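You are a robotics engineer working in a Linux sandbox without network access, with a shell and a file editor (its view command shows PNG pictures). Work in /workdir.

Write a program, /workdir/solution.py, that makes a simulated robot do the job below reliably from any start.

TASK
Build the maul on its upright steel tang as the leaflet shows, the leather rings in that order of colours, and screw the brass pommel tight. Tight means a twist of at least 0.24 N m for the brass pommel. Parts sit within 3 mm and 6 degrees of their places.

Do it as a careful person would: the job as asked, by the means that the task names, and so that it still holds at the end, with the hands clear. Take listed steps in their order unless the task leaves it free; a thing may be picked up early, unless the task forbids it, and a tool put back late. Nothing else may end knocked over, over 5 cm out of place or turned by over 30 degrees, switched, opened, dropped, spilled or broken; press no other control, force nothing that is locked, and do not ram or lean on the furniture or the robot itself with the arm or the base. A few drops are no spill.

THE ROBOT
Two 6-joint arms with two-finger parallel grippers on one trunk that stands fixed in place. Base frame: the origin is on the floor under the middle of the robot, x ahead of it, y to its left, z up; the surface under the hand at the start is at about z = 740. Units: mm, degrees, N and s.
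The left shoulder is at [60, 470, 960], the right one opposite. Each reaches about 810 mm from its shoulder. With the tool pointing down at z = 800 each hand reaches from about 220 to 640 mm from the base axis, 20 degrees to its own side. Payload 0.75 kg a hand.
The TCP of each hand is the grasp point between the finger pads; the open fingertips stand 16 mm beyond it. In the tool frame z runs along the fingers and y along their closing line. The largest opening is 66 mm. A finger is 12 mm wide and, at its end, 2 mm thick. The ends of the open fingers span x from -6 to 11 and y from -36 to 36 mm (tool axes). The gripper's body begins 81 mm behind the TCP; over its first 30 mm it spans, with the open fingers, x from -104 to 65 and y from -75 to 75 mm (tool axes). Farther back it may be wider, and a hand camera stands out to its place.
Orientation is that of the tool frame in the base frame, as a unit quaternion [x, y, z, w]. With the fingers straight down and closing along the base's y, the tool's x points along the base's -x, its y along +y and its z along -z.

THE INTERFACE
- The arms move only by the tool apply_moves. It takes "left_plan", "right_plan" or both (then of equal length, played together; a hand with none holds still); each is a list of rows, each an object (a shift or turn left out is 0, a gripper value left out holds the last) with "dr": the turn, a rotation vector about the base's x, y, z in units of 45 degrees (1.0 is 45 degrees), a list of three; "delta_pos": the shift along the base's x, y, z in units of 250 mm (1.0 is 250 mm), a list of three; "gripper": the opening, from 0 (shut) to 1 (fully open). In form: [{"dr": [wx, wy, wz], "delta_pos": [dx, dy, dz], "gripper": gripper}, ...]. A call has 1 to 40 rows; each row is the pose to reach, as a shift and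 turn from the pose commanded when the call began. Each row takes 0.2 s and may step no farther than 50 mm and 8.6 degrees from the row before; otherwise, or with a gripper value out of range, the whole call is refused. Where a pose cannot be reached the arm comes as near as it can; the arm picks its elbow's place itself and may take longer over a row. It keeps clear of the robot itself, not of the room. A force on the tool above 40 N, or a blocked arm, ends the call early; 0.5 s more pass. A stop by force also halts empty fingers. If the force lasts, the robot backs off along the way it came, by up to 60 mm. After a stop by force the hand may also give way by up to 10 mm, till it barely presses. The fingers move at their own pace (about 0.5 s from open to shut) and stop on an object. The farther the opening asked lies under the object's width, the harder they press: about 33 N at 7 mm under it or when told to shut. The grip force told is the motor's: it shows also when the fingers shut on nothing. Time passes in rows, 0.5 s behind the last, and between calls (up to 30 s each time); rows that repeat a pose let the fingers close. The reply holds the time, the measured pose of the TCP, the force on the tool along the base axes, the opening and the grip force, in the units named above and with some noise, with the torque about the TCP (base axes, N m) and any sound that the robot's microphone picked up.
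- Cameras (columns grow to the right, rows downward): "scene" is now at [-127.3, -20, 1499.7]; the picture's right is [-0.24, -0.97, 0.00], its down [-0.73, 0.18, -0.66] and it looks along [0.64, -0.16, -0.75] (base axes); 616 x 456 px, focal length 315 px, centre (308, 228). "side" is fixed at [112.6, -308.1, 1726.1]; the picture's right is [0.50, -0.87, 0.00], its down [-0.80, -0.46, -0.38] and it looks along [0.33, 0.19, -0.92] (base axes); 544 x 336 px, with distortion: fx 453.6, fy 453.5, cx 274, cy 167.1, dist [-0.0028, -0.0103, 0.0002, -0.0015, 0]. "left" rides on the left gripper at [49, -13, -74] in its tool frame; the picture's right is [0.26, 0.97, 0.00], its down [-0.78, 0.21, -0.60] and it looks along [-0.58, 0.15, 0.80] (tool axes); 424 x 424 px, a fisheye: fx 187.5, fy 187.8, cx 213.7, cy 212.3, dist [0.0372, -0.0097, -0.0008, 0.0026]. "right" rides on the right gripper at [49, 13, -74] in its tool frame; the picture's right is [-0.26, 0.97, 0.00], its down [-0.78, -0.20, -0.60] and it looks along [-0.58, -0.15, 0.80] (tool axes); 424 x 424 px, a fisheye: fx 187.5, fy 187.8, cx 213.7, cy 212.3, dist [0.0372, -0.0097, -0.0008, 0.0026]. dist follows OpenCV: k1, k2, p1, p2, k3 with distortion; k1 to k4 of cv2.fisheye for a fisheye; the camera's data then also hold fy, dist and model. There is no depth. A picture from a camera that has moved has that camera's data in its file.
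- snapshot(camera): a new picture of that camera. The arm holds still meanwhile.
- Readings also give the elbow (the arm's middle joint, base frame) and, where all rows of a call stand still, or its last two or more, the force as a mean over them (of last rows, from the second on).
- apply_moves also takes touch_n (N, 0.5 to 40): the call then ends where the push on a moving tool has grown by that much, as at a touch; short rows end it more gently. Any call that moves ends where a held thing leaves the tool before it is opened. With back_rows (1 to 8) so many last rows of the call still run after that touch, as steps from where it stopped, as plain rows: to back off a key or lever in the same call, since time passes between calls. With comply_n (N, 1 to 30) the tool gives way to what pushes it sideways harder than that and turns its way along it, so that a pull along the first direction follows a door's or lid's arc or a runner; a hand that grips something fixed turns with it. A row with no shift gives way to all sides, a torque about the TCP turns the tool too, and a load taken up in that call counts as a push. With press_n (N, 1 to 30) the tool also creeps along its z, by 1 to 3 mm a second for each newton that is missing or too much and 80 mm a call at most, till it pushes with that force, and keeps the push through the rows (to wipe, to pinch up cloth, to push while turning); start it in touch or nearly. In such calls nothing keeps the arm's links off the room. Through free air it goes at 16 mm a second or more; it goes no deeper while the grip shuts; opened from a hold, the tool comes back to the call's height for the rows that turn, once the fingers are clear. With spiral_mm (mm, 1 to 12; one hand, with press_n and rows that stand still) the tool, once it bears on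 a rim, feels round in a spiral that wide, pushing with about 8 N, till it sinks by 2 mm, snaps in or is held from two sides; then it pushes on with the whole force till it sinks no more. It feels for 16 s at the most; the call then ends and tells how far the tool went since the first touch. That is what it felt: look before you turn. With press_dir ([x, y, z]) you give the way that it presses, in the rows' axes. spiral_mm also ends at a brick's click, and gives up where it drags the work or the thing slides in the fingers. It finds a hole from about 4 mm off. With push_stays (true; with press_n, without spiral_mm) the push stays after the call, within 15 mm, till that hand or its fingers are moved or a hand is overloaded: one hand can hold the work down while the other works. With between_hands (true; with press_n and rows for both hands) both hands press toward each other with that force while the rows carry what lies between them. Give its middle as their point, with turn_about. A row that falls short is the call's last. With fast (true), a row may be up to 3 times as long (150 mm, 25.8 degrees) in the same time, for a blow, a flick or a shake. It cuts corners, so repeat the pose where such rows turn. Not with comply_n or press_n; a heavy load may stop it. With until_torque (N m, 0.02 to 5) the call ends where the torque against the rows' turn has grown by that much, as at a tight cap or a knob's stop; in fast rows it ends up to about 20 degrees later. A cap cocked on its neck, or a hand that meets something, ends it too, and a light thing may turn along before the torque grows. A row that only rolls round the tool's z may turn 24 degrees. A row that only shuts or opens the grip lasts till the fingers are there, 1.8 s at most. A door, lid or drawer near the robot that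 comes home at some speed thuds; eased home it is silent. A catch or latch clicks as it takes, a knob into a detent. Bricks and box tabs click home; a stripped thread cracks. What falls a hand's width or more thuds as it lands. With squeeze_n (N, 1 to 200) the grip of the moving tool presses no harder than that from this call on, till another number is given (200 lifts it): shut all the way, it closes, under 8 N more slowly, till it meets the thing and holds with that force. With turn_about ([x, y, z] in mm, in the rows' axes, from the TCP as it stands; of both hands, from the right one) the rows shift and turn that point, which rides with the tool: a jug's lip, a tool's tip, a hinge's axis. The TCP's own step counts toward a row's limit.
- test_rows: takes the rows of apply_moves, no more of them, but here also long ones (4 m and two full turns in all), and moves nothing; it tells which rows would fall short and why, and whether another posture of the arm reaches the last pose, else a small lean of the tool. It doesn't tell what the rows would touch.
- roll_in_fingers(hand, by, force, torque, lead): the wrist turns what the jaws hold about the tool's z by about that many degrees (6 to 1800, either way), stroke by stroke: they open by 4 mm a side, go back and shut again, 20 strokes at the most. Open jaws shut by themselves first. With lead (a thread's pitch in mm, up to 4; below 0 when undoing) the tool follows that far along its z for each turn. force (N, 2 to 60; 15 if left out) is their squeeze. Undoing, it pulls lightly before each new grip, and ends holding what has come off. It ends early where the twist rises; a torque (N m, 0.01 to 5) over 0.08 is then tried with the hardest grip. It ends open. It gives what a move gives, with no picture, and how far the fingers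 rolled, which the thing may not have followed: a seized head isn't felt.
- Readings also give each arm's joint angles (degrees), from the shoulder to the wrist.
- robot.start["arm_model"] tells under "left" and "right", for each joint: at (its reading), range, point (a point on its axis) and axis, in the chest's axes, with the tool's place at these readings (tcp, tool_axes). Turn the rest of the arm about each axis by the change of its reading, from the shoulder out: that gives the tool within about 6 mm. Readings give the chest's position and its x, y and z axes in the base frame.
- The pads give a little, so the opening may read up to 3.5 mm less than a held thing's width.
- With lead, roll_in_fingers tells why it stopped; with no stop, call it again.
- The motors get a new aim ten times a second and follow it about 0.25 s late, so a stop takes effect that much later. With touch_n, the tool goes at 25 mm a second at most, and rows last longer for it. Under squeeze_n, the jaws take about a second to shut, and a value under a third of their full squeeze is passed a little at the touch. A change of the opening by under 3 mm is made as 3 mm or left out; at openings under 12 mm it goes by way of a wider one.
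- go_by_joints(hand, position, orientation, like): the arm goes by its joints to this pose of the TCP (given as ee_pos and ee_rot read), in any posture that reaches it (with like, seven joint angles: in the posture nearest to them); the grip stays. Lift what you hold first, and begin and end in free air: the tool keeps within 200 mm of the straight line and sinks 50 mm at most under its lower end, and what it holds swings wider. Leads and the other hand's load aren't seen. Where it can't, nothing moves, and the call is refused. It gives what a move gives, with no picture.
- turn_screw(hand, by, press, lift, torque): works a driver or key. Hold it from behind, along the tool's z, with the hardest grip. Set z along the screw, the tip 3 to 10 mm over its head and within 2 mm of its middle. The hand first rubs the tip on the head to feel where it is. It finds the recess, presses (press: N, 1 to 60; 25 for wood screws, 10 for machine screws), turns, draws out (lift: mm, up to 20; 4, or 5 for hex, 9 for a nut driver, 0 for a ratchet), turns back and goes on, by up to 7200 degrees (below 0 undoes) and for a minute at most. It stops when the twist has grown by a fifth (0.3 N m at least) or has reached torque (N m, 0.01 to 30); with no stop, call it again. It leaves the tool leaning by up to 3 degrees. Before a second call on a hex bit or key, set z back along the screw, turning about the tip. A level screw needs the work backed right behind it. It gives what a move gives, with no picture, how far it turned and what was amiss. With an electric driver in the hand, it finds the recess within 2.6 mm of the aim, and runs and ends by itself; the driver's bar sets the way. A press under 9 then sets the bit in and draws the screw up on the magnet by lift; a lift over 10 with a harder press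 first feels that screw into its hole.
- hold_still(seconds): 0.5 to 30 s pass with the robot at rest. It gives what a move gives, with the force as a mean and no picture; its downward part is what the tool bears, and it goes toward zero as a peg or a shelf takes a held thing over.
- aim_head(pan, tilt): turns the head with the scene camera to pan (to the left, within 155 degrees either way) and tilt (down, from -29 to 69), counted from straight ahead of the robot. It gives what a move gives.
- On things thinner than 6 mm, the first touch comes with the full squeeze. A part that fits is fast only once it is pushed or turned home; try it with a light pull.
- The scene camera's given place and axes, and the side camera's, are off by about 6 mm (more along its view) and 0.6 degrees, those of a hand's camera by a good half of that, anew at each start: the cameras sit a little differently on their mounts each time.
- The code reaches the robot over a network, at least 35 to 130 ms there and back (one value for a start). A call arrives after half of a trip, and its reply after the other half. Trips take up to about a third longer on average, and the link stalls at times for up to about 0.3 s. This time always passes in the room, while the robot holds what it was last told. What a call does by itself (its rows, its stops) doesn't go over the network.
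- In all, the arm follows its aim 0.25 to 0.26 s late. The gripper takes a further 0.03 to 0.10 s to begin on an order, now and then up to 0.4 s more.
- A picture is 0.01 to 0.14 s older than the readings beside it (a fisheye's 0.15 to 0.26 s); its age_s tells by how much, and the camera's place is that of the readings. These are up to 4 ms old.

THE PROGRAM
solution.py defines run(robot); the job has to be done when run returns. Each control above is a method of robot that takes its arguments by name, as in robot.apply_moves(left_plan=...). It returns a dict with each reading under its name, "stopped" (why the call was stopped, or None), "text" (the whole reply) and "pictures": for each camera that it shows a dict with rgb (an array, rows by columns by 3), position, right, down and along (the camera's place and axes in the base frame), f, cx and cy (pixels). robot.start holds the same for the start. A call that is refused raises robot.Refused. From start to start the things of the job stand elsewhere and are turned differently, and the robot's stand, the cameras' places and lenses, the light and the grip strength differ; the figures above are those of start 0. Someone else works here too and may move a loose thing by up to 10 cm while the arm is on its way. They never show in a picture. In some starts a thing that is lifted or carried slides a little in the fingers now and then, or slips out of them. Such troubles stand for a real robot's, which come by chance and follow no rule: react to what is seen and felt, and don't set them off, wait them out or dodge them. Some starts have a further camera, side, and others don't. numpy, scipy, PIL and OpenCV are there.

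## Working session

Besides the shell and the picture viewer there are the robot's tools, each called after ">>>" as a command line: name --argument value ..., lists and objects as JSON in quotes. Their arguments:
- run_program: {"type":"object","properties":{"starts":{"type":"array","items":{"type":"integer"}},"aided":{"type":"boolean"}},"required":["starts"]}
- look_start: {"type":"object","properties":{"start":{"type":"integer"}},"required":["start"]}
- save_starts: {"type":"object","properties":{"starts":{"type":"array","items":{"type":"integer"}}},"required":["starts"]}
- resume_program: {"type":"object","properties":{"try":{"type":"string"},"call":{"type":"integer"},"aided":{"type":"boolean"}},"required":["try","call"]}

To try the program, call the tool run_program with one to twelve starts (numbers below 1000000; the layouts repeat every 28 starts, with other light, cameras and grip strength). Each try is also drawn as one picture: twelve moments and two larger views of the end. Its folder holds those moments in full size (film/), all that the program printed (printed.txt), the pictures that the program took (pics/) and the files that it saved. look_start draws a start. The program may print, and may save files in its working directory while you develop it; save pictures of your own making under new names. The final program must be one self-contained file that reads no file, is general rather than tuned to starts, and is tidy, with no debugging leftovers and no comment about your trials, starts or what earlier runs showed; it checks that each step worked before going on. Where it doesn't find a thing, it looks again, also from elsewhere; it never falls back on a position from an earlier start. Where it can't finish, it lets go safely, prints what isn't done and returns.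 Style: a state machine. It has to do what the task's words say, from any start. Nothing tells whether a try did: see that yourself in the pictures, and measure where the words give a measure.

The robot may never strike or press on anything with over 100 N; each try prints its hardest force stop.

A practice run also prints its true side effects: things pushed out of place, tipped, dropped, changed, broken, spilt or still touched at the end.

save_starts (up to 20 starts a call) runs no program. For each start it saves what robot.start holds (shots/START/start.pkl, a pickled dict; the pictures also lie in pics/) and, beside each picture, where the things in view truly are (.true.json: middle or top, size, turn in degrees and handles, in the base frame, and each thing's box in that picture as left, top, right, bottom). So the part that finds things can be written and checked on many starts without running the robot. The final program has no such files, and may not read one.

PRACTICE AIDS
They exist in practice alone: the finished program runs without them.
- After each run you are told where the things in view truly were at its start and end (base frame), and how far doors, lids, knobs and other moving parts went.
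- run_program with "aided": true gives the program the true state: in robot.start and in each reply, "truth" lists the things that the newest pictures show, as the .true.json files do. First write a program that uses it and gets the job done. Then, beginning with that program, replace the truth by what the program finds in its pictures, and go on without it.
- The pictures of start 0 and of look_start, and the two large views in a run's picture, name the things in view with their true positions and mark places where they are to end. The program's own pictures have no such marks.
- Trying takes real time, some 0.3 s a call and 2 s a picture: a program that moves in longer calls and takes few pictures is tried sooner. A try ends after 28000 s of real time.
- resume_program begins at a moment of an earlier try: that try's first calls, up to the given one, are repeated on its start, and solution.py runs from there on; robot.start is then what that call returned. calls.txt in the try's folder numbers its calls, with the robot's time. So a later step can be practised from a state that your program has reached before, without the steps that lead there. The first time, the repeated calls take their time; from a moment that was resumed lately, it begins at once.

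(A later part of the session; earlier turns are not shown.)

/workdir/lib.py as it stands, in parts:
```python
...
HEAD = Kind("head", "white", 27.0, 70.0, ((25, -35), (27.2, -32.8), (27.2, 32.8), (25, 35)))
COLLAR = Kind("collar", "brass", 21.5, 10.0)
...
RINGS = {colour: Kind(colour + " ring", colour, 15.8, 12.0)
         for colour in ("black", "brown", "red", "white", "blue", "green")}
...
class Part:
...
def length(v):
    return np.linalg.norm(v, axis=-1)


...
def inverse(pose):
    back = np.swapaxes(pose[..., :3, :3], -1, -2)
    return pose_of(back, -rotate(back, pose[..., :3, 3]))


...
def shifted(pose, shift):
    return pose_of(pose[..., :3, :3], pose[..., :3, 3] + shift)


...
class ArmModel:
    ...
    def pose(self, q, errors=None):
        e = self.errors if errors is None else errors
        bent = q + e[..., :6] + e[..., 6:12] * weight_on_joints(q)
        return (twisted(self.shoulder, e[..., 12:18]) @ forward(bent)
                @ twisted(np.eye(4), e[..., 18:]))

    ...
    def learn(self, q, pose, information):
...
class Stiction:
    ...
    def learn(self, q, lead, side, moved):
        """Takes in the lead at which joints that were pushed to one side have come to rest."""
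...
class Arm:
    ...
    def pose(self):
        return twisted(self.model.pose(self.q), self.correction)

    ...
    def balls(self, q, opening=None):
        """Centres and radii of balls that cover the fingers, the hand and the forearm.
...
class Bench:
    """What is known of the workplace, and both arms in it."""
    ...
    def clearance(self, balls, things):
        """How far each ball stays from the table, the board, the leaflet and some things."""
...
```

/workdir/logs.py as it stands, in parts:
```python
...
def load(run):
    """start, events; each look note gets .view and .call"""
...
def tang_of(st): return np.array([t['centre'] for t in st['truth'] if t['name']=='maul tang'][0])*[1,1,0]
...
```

```bash
cd /workdir; cat fake.py
```

```text
"""Kinematic stand-in with a crude ray-cast picture, only to catch Python errors and test planning."""
import pickle,json,glob,numpy as np,lib
from lib import *
COL=dict(black=(30,30,30),brown=(85,55,40),red=(140,42,42),white=(215,210,190),brass=(170,135,50),blue=(42,58,95),green=(50,85,60))
def truth_parts(s):
    s%=28
    al={(t['name'],tuple(t['centre'])):t for f in glob.glob(f'/workdir/shots/{s}/pics/*.true.json') for t in json.load(open(f))['things']}
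    tang=np.array([c for (n,c) in al if n=='maul tang'][0])*[1,1,0]
    full=max((json.load(open(f))['things'] for f in glob.glob(f'/workdir/shots/{s}/pics/*.true.json')),key=lambda L:sum('leather' in t['name'] for t in L))
    rings=[tuple(t['centre']) for t in full if 'leather' in t['name']]; assert len(rings)==8
    names='black brown brown white red white brown black'.split(); out=[]
    for (n,c),t in al.items():
        k={'maul head':HEAD,'brass collar':COLLAR,'brass pommel':POMMEL}.get(n)
        if 'leather' in n: k=RINGS[names[rings.index(c)]]
        if 'spare' in n: k=RINGS['green' if c[1]>tang[1] else 'blue']
        if k: p=np.array(c)-tang; out.append(Part(k,p,about(Y,t['tilt']*np.sign(p[0]))@Z))
    return tang,out
class Fake:
    class Refused(Exception): pass
    def __init__(s,n):
        s.start=pickle.load(open(f'/workdir/shots/{n}/start.pkl','rb')); s.tang,s.parts=truth_parts(n); s.t=0
        s.T={k:pose_of(Rotation.from_quat(s.start[k+'_ee_rot']).as_matrix(),s.start[k+'_ee_pos']) for k in ('left','right')}
        s.w={k:66. for k in s.T}; s.mount={k:inverse(s.T[k])@View(s.start['pictures'][k]).pose for k in s.T}; s.head=View(s.start['pictures']['scene']).pose; s.held={}; s.turned=0
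        s.start['truth']=[dict(name='maul tang',centre=s.tang+853*Z)]
    def reply(s):
        r=dict(s.start,stopped=None,text='',pictures={},time=s.t)
        for k,T in s.T.items():
            r[k+'_ee_pos']=T[:3,3].tolist(); r[k+'_ee_rot']=Rotation.from_matrix(T[:3,:3]).as_quat().tolist(); r[k+'_width']=s.w[k]; r[k+'_wrist_torque']=[0,0,.08+.35*(s.turned>2100)]
            sg=1 if k=='right' else -1
            r[k+'_joint angles']=np.insert(backward(shifted(T,[-60,470*sg,-960]))*[sg,1,1,sg,1,sg],2,0).tolist()
        return r
    def apply_moves(s,left_plan=None,right_plan=None,**kw):
        for k,pl in (('left',left_plan),('right',right_plan)):
            if not pl: continue
            assert len(pl)<=40; T0=s.T[k]; s.t+=.2*len(pl)+.5
            for row in pl:
                T=twisted(T0,np.r_[np.array(row.get('dr',[0,0,0]))*45,np.array(row.get('delta_pos',[0,0,0]))*250]); d=twist_to(T,s.T[k])
                assert length(d[:3])<8.6 and length(d[3:])<50,d
                s.T[k]=T
                if k in s.held and s.held[k][0].kind is POMMEL and s.held[k][0].centre[2]<958.4 and length(s.held[k][0].centre[:2])<6:
                    s.turned-=d[2]
                    if s.turned>2100 and 'until_torque' in kw: return dict(s.reply(),stopped='torque')
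                if k in s.held: p,c,a=s.held[k]; p.centre=carry(T,c)-s.tang; p.axis=T[:3,:3]@a
                if 'gripper' in row:
                    assert 0<=row['gripper']<=1
                    w=row['gripper']*66
                    if k in s.held and w>s.w[k]:
                        p=s.held.pop(k)[0]; p.axis=Z.copy()
                        if length(p.centre[:2])>6: p.centre[2]=MAT_Z+p.kind.height/2
                        elif p.kind is POMMEL: p.centre=(958.3-min(s.turned,2100)/360*1.25)*Z
                        else: p.centre=(SEAT_Z+sum(q.kind.height for q in s.parts if q is not p and length(q.centre[:2])<6)+p.kind.height/2)*Z
                    for p in s.parts:
                        if k not in s.held and p.distance(carry(T,[3.5,0,12])-s.tang)<2 and w<2*p.kind.radius:
                            s.held[k]=(p,carry(inverse(T),p.centre+s.tang),T[:3,:3].T@p.axis)
                    s.w[k]=2*s.held[k][0].kind.radius-1.5 if k in s.held else w
        return s.reply()
    def go_by_joints(s,hand,position,orientation,like=None):
        s.T[hand]=pose_of(Rotation.from_quat(orientation).as_matrix(),position); return s.reply()
    def hold_still(s,seconds): return s.reply()
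    def aim_head(s,pan,tilt):
        s.head=pose_of(about(Z,pan)@about(Y,tilt)@np.array([[0,0,1],[-1,0,0],[0,-1,0.]]),s.head[:3,3]); return s.reply()
    def snapshot(s,camera):
        p=dict(s.start['pictures'][camera]); T=s.head if camera=='scene' else s.T[camera]@s.mount[camera]
        p.update(position=T[:3,3],right=T[:3,0],down=T[:3,1],along=T[:3,2]); v=View(p); v.pose=shifted(v.pose,-s.tang)
        px=np.stack(np.indices(v.free.shape)[::-1],-1).astype(float); P=v.on_level(px,MAT_Z); im=np.zeros(P.shape,np.uint8); im[:]=(70,52,40)
        im[on_mat(P)]=(68,100,82)
        def hull(pts,c):
            if ((pts-v.eye)@v.pose[:3,2]).min()>5: cv2.fillConvexPoly(im,cv2.convexHull((v.project(pts)*16).astype(np.int32)),c,cv2.LINE_8,4)
        hull(grid((-45,45),(-45,45),(752,761)),(170,127,78))
        for q in sorted(s.parts+[Part(Kind('t','steel',5,192),857*Z,Z)],key=lambda q:-length(q.centre-v.eye)):
            e=unit(np.cross(q.axis,[.3,.9,.1])); c=about(q.axis,np.arange(0,360,10))@e*q.kind.radius
            hull(q.surface(),COL.get(q.kind.colour,(150,150,155)))
            if q.kind.colour!='steel' and q.kind is not POMMEL and not q.threaded: hull(q.circle(HOLE_RADIUS,q.kind.height/2*np.sign((v.eye-q.centre)@q.axis),24),tuple(int(x*.5) for x in COL[q.kind.colour]))
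        if camera!='scene':
            for f in finger_points(np.vstack([FINGERTIP]),s.w[camera]): hull(carry(s.T[camera],f)-s.tang,(20,20,20))
        p['rgb']=cv2.GaussianBlur(im,(0,0),.7); tr=[dict(name='maul tang',centre=s.tang+853*Z)]+[dict(name={'head':'maul head','collar':'brass collar','pommel':'brass pommel'}.get(q.kind.name,'spare ring' if q.kind.colour in('blue','green') else 'leather ring'),centre=q.centre+s.tang,tilt=0,yaw=0) for q in s.parts]
        return dict(stopped=None,text='',pictures={camera:p},truth=tr)
if __name__=='__main__':
    import sys,os,solution; os.chdir('/tmp'); S=solution.Stiction; S.DROOP=S.SLACK_BY_LOAD=0*S.DROOP; S.SLACK=0*S.SLACK+.03
    solution.find_card=lambda v: pose_of(np.eye(3),[200,0,TABLE_Z]); solution.read_ring=lambda v,c,k: solution.RINGS['black brown brown white red white brown black'.split()[k-3]]
    for n in sys.argv[1:]: solution.run(Fake(int(n)))
```

```bash
cd /workdir; export OMP_NUM_THREADS=1 OPENBLAS_NUM_THREADS=1; cat > /tmp/r50.py <<'E'
import sys; sys.path.insert(0,'/workdir'); sys.path.insert(0,'/tmp')
from logs import *
import fake
from plan import bench_for
st,ev=load('014_start50'); tang=tang_of(st)
b=Bench(type('R',(),dict(start=st))())
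for t,n,k in ev:
    if t=='scene': b.card=k['card']
    if t=='look' and n<=177:
        a=b.arms[k['side']=='right']
        if n<10 and not a.model.sightings: pass
for a in b.arms: a.model.shoulder=shifted(a.model.shoulder,-tang)
for t,n,k in ev:
    if t=='look' and n<=177 and k['info'].any() and not k['held']:
        a=b.arms[k['side']=='right']; a.model.learn(k['q'],k['pose']@inverse(k['mount']),k['info']); a.q=k['q']; a.opening=k['opening']
l,r=b.arms; r.q=r.rest.copy()
steps=[HEAD,COLLAR]+[RINGS[c] for c in 'black brown brown'.split()]
for k in steps: b.stack.append(Part(k,(b.seat+k.height/2)*Z,Z))
print('card',b.card[:3,3],'left q',l.q,l.pose[:3,3])
path=np.linspace(l.q,l.rest,21)
c,rad=l.balls(path); o,s=r.balls(r.q)
cl=b.clearance((c,rad),b.fixed); ap=(length(c[...,None,:]-o)-s).min(-1)-rad-15
for i in range(21): print(i,l.model.pose(path[i])[:3,3],'%.0f ball %d'%(cl[i].min(),cl[i].argmin()),'%.0f ball %d'%(ap[i].min(),ap[i].argmin()))
E
python /tmp/r50.py
```

```text
card [146.   11.7 740. ] left q [-54.   52.8  46.8   6.7  20.1  -1.8] [ -5.3   7.7 946. ]
0 [ -5.3   7.7 946. ] 14 ball 5 353 ball 10
1 [ 18.6  44.7 960.9] 13 ball 5 381 ball 10
2 [ 38.5  83.7 975.4] 57 ball 5 412 ball 10
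3 [ 54.4 124.  989.2] 102 ball 6 445 ball 10
4 [  66.1  165.4 1002.4] 147 ball 6 477 ball 10
5 [  73.5  207.3 1014.8] 154 ball 0 510 ball 10
6 [  76.8  249.3 1026.5] 157 ball 0 543 ball 10
7 [  75.9  290.9 1037.4] 163 ball 0 575 ball 10
8 [  71.   331.7 1047.4] 172 ball 0 607 ball 10
9 [  62.3  371.4 1056.4] 185 ball 0 637 ball 10
10 [  49.8  409.4 1064.6] 203 ball 0 667 ball 10
11 [  34.   445.5 1071.7] 232 ball 5 694 ball 10
12 [  15.   479.3 1077.8] 250 ball 5 720 ball 10
13 [  -6.9  510.5 1082.9] 271 ball 5 744 ball 10
14 [ -31.2  538.8 1086.9] 293 ball 5 766 ball 10
15 [ -57.6  564.2 1089.8] 315 ball 15 785 ball 10
16 [ -85.8  586.3 1091.7] 334 ball 0 803 ball 10
17 [-115.3  605.2 1092.5] 335 ball 0 819 ball 10
18 [-145.8  620.6 1092.2] 334 ball 0 829 ball 26
19 [-176.8  632.7 1090.8] 333 ball 0 823 ball 26
20 [-208.   641.4 1088.5] 331 ball 0 816 ball 26
```

```bash
cd /workdir; awk '/^reach_pommel/{f=1} f' runs/014_start49/trace.txt | grep -v '^run_down' | cut -c1-230 | tail -62
```

```text
   twists [0.03, 0.14, 0.2] z 950.56
tighten [call 581, 1065 s]
     stroke True yaw 88 off [-0.3 -1.5  0.4 -1.9 -1.5  2.6] [13.1  4.9  0.2] [0.03, -0.18, 0.26] w 33.80 [(array([ -3.,  -2., 951.]), 1, 170.0)]
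   twists [0.14, 0.2, 0.17] z 950.52
tighten [call 585, 1072 s]
     stroke True yaw 89 off [-0.5 -1.6  0.7 -4.5 -1.2  2. ] [12.6  6.9 -0.3] [0.1, -0.43, 0.45] w 33.40 [(array([ -6.,  -4., 951.]), 2, 165.0)]
   twists [0.2, 0.17, 0.36] z 950.49
tighten [call 590, 1079 s]
     stroke True yaw 88 off [-0.2 -1.6  0.6 -4.2 -2.3  2.7] [ 9.2  4.9 -0.4] [0.18, -0.47, 0.15] w 33.40 [(array([ -5.,  -5., 951.]), 2, 164.0)]
   twists [0.17, 0.36, 0.06] z 950.45
tighten [call 597, 1088 s]
     stroke True yaw 89 off [-0.4 -1.1  0.4 -2.7 -2.1  1.1] [12.5  5.5 -0.5] [0.0, -0.24, 0.32] w 33.60 [(array([ -4.,  -2., 951.]), 1, 163.0)]
   twists [0.36, 0.06, 0.23] z 950.41
tighten [call 602, 1096 s]
     stroke True yaw 89 off [-0.7 -0.9  0.5 -3.9 -4.6  1.2] [12.   5.2  0.4] [0.02, -0.3, 0.3] w 33.60 [(array([ -5.,  -4., 951.]), 2, 164.0)]
   twists [0.06, 0.23, 0.21] z 950.37
tighten [call 607, 1103 s]
     stroke True yaw 88 off [-0.3 -1.2  0.2 -1.8 -4.7  2.7] [12.4  4.3  1.9] [-0.11, -0.18, 0.29] w 33.40 [(array([ -3.,  -1., 951.]), 1, 163.0)]
   twists [0.23, 0.21, 0.2] z 950.32
tighten [call 612, 1110 s]
     stroke True yaw 89 off [-0.4 -1.1  0.5 -3.5 -0.   2.1] [12.4  5.3 -1. ] [0.16, -0.3, 0.23] w 33.60 [(array([ -5.,  -3., 951.]), 1, 163.0)]
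   twists [0.21, 0.2, 0.14] z 950.28
tighten [call 619, 1120 s]
     stroke True yaw 88 off [-0.3 -0.7 -0.1 -1.8 -5.   1.7] [12.1  5.4 -0.2] [-0.01, -0.15, 0.17] w 33.40 [(array([ -3.,  -2., 951.]), 1, 163.0)]
   twists [0.2, 0.14, 0.08] z 950.24
tighten [call 626, 1129 s]
     stroke True yaw 89 off [-1.  -0.6  0.3 -8.1 -3.8 -5.1] [13.6  5.3 -0.4] [-0.04, -0.17, 0.28] w 33.40 [(array([-10.,  -6., 951.]), 3, 163.0)]
   twists [0.14, 0.08, 0.19] z 950.20
tighten [call 633, 1138 s]
     stroke True yaw 89 off [ 0.1 -1.   0.5 -2.5 -0.2  2.9] [12.2  5.   0.1] [0.04, -0.27, 0.25] w 33.60 [(array([ -4.,  -3., 951.]), 1, 163.0)]
   twists [0.08, 0.19, 0.16] z 950.16
tighten [call 640, 1147 s]
     stroke True yaw 89 off [-0.  -1.4  0.4 -4.7 -2.1  5.7] [10.1  4.6  2.6] [-0.03, -0.13, 0.15] w 33.60 [(array([ -6.,  -4., 951.]), 2, 163.0)]
   twists [0.19, 0.16, 0.06] z 950.12
tighten [call 647, 1156 s]
     stroke True yaw 88 off [-0.5 -1.1  0.1 -3.5 -3.4 -1.3] [12.6  5.3 -2.9] [-0.02, -0.2, 0.23] w 33.60 [(array([ -5.,  -3., 951.]), 1, 162.0)]
   twists [0.16, 0.06, 0.14] z 950.08
tighten [call 652, 1164 s]
     stroke True yaw 89 off [-0.6 -1.1  0.5 -2.1 -2.2  0.6] [12.5  5.1 -0.2] [0.0, -0.19, 0.15] w 33.60 [(array([ -3.,  -2., 951.]), 1, 163.0)]
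     stroke True yaw 78 off [-0.9 -1.4  1.  -4.3 -3.   0.8] [ 9.6  3.9 -0.4] [0.03, -0.07, 0.51] w 33.60 [(array([ -5.,  -3., 951.]), 2, 154.0)]
   twists [0.14, 0.06, 0.42] z 950.00
tighten [call 660, 1175 s]
     stroke True yaw 89 off [-0.2 -1.6  0.4 -4.3 -1.   4.3] [12.6  6.1  0.3] [0.0, -0.16, 0.22] w 34.30 [(array([ -5.,  -3., 951.]), 2, 154.0)]
   twists [0.06, 0.42, 0.13] z 949.96
tighten [call 665, 1182 s]
     stroke True yaw 88 off [-0.4 -1.2  0.4 -2.2 -3.3  1.4] [12.   4.  -0.3] [-0.06, -0.16, 0.3] w 34.30 [(array([ -3.,  -2., 951.]), 1, 153.0)]
   twists [0.42, 0.13, 0.21] z 949.92
tighten [call 672, 1192 s]
     stroke True yaw 88 off [ 0.8 -1.6 -0.5 -4.4 -4.  12.2] [8.9 4.3 7.8] [0.14, 0.04, 0.09] w 34.30 [(array([ -5.,  -3., 951.]), 1, 153.0)]
   twists [0.13, 0.21, 0.0] z 949.88
tighten [call 679, 1201 s]
     stroke True yaw 88 off [-0.7 -1.   0.2 -1.2 -3.6 -0.7] [11.8  5.2 -2.2] [0.06, -0.06, 0.3] w 34.30 [(array([ -2.,  -1., 951.]), 1, 153.0)]
   twists [0.21, 0.0, 0.21] z 949.84
tighten [call 686, 1211 s]
     stroke True yaw 88 off [-0.4 -1.4  0.1 -1.6 -2.7  1.6] [13.6  4.5 -0.7] [-0.03, -0.16, 0.26] w 34.30 [(array([ -3.,  -2., 951.]), 1, 153.0)]
   twists [0.0, 0.21, 0.17] z 949.80
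tighten [call 690, 1218 s]
     stroke True yaw 89 off [-0.6 -1.2  0.5 -0.5 -1.8  1.7] [12.4  5.5 -1.5] [-0.06, -0.08, 0.31] w 34.30 [(array([ -2.,  -1., 951.]), 0, 152.0)]
   twists [0.21, 0.17, 0.22] z 949.76
check_pommel [call 696, 1227 s]
   stacked pommel [  0.2  -0.1 951.3] 0 s0.88 err [ 0.2 -0.1  0.3] tilt 0
finish [call 698, 1228 s]
```

```bash
cd /workdir; awk '/^reach_pommel/{f=1} f' runs/014_start49/trace.txt | grep -v '^run_down' | cut -c1-200 | head -40
```

```text
reach_pommel [call 392, 611 s]
     stroke True yaw -18 off [-4.1  3.8  6.7 -7.7  6.1 -2. ] [-5.7 -7.4  0. ] [0.58, -0.3, 0.09] w 33.80 [(array([ -8.,   6., 959.]), 3, 86.0)]
     stroke True yaw -18 off [-3.5  3.   6.8 -8.4  7.2  4.9] [-3.2 -3.4  2.4] [0.52, -0.1, 0.06] w 34.10 [(array([-10.,   7., 958.]), 4, -32.0)]
   >> call 418 apply_moves stopped in row 26 (right hand): the torque grew by the amount asked; the commanded pose is now the measured one ['stopped in row 26 (right hand): the torque grew by the amou
     stroke False yaw 10 off [ -2.3   1.5  35.7 -18.2  -1.5   2.9] [5.9 5.3 1.8] [-0.08, 0.12, -0.14] w 33.60 [(array([-21.,   2., 958.]), 6, -123.0)]
tighten [call 419, 681 s]
     stroke True yaw 88 off [-0.3 -1.2  0.3 -4.1 -3.9  3.2] [12.4  4.6 -0.3] [0.21, -0.22, 0.05] w 33.40 [(array([ -5.,  -7., 958.]), 2, -137.0)]
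     stroke True yaw 77 off [-1.  -1.5  0.7 -7.5 -6.4  3.5] [9.4 4.9 0.2] [0.13, -0.24, 0.14] w 33.40 [(array([ -9.,  -9., 958.]), 4, -148.0)]
     stroke True yaw 66 off [ -1.6  -1.7   1.  -11.3  -8.4   3.8] [ 8.9  4.8 -1. ] [0.17, -0.07, 0.14] w 33.40 [(array([-14., -11., 958.]), 5, -159.0)]
   twists [-0.02, 0.07, 0.07] z 957.04
     stroke True yaw -20 off [-2.3  0.8  5.1 -6.7 10.6  0.5] [-7.9 -9.4 -0.4] [0.53, -0.25, 0.08] w 33.60 [(array([ -9.,  11., 958.]), 4, 84.0)]
     stroke True yaw -20 off [-2.1  0.2  5.  -5.7  9.3  4.6] [ -7.5 -10.2   0.4] [0.45, -0.12, 0.09] w 33.60 [(array([ -8.,   9., 957.]), 4, -36.0)]
     stroke True yaw -20 off [-2.4  0.5  5.  -6.1  8.6  2.2] [-7.1 -9.8 -0.2] [0.53, -0.18, 0.1] w 33.60 [(array([-10.,   9., 957.]), 4, -156.0)]
     stroke True yaw -20 off [-2.6  0.4  5.  -5.4 10.6  2.3] [-6.2 -9.3  0.3] [0.54, -0.34, 0.08] w 33.40 [(array([ -9.,  11., 956.]), 4, 85.0)]
     stroke True yaw -20 off [-2.4  0.6  5.3 -7.5  9.5  1.3] [-6.9 -8.5 -0.2] [0.63, -0.06, 0.1] w 33.60 [(array([ -9.,   9., 956.]), 4, -35.0)]
     stroke True yaw -20 off [-2.6  0.8  5.  -6.3  8.8  0.9] [-4.4 -4.6  0.2] [0.51, -0.2, 0.08] w 33.60 [(array([-10.,   9., 956.]), 4, -156.0)]
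     stroke True yaw -19 off [-3.2  0.2  5.4 -5.1  6.6  6.8] [-6.1 -8.3  3.5] [0.4, -0.2, 0.09] w 33.60 [(array([ -8.,   6., 955.]), 3, 85.0)]
     stroke True yaw -20 off [-2.7  0.7  5.4 -7.2 10.3  2.6] [-6.3 -8.1  0.6] [0.62, -0.21, 0.1] w 33.60 [(array([-10.,  11., 955.]), 4, -35.0)]
     stroke True yaw -20 off [-2.   0.5  4.7 -7.1  8.9  1.9] [-7.4 -9.6  0.5] [0.52, -0.18, 0.13] w 33.60 [(array([-10.,   9., 954.]), 4, -155.0)]
     stroke True yaw -20 off [-2.1  0.6  4.9 -5.6  9.5  2.4] [-5.9 -7.6  1.2] [0.46, -0.21, 0.1] w 33.60 [(array([ -8.,   9., 954.]), 4, 84.0)]
     stroke True yaw -19 off [-2.6  0.9  5.5 -7.8  9.9  1.6] [-6.1 -8.7  0.1] [0.67, -0.23, 0.11] w 33.60 [(array([-11.,  10., 954.]), 4, -35.0)]
     stroke True yaw -21 off [-2.   0.5  4.7 -7.1  8.6  1.8] [-6.8 -8.8  0.1] [0.51, -0.09, 0.03] w 33.60 [(array([-10.,   9., 953.]), 4, -156.0)]
     stroke True yaw 57 off [ -1.8  -1.4   1.  -10.3  -5.5   1.5] [ 7.3  4.2 -1.8] [0.21, 0.21, 0.13] w 33.40 [(array([-12.,  -6., 953.]), 4, 161.0)]
tighten [call 500, 930 s]
     stroke True yaw 89 off [-0.4 -1.4  0.7 -3.  -2.3  1.8] [10.9  4.4  0.3] [-0.04, -0.08, 0.12] w 34.30 [(array([ -4.,  -3., 952.]), 1, 150.0)]
     stroke True yaw 77 off [-0.7 -1.5  0.5 -4.4 -2.6  2.1] [ 8.7  4.1 -0.8] [0.16, 0.05, 0.12] w 34.30 [(array([ -6.,  -3., 952.]), 2, 138.0)]
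     stroke True yaw 67 off [-1.5 -1.5  1.3 -6.7 -4.4  2.5] [ 7.   4.4 -0.6] [0.13, 0.08, 0.12] w 34.30 [(array([ -8.,  -5., 952.]), 3, 127.0)]
   twists [0.03, 0.03, 0.03] z 951.74
tighten [call 507, 942 s]
     stroke True yaw 89 off [-0.4 -1.   0.3 -2.8 -1.8  2.1] [12.2  6.1 -1.2] [-0.03, -0.17, 0.13] w 34.30 [(array([ -4.,  -3., 952.]), 1, 114.0)]
     stroke True yaw 77 off [-0.5 -1.4  0.2 -4.9 -3.   2.1] [ 9.6  4.7 -0.3] [-0.02, -0.09, 0.1] w 34.30 [(array([ -7.,  -5., 952.]), 2, 102.0)]
     stroke True yaw 66 off [-1.6 -1.5  0.8 -8.4 -4.6  2.2] [ 7.8  5.2 -0.7] [0.1, -0.08, 0.08] w 34.30 [(array([-10.,  -7., 952.]), 3, 91.0)]
   twists [0.04, 0.01, -0.01] z 951.62
tighten [call 514, 954 s]
     stroke True yaw 88 off [-0.1 -0.7  0.2 -2.1 -2.3  2.3] [12.5  5.1 -0.8] [0.03, -0.24, 0.1] w 33.60 [(array([ -3.,  -3., 952.]), 1, 75.0)]
     stroke True yaw 77 off [-0.7 -0.9  0.5 -4.3 -3.2  2.6] [ 9.3  5.3 -1.4] [0.01, -0.04, 0.14] w 33.60 [(array([ -6.,  -4., 952.]), 2, 64.0)]
     stroke True yaw 66 off [-1.1 -1.   0.6 -6.6 -4.4  2.8] [7.4 4.1 0.4] [0.01, 0.1, 0.12] w 33.40 [(array([ -8.,  -5., 952.]), 3, 52.0)]
   twists [0.01, 0.05, 0.03] z 951.50
tighten [call 521, 966 s]
     stroke True yaw 88 off [ 0.  -0.9  0.3 -0.4 -1.8  2.1] [11.5  4.6  0. ] [0.0, -0.18, 0.03] w 33.60 [(array([ -2.,  -2., 952.]), 1, 41.0)]
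```

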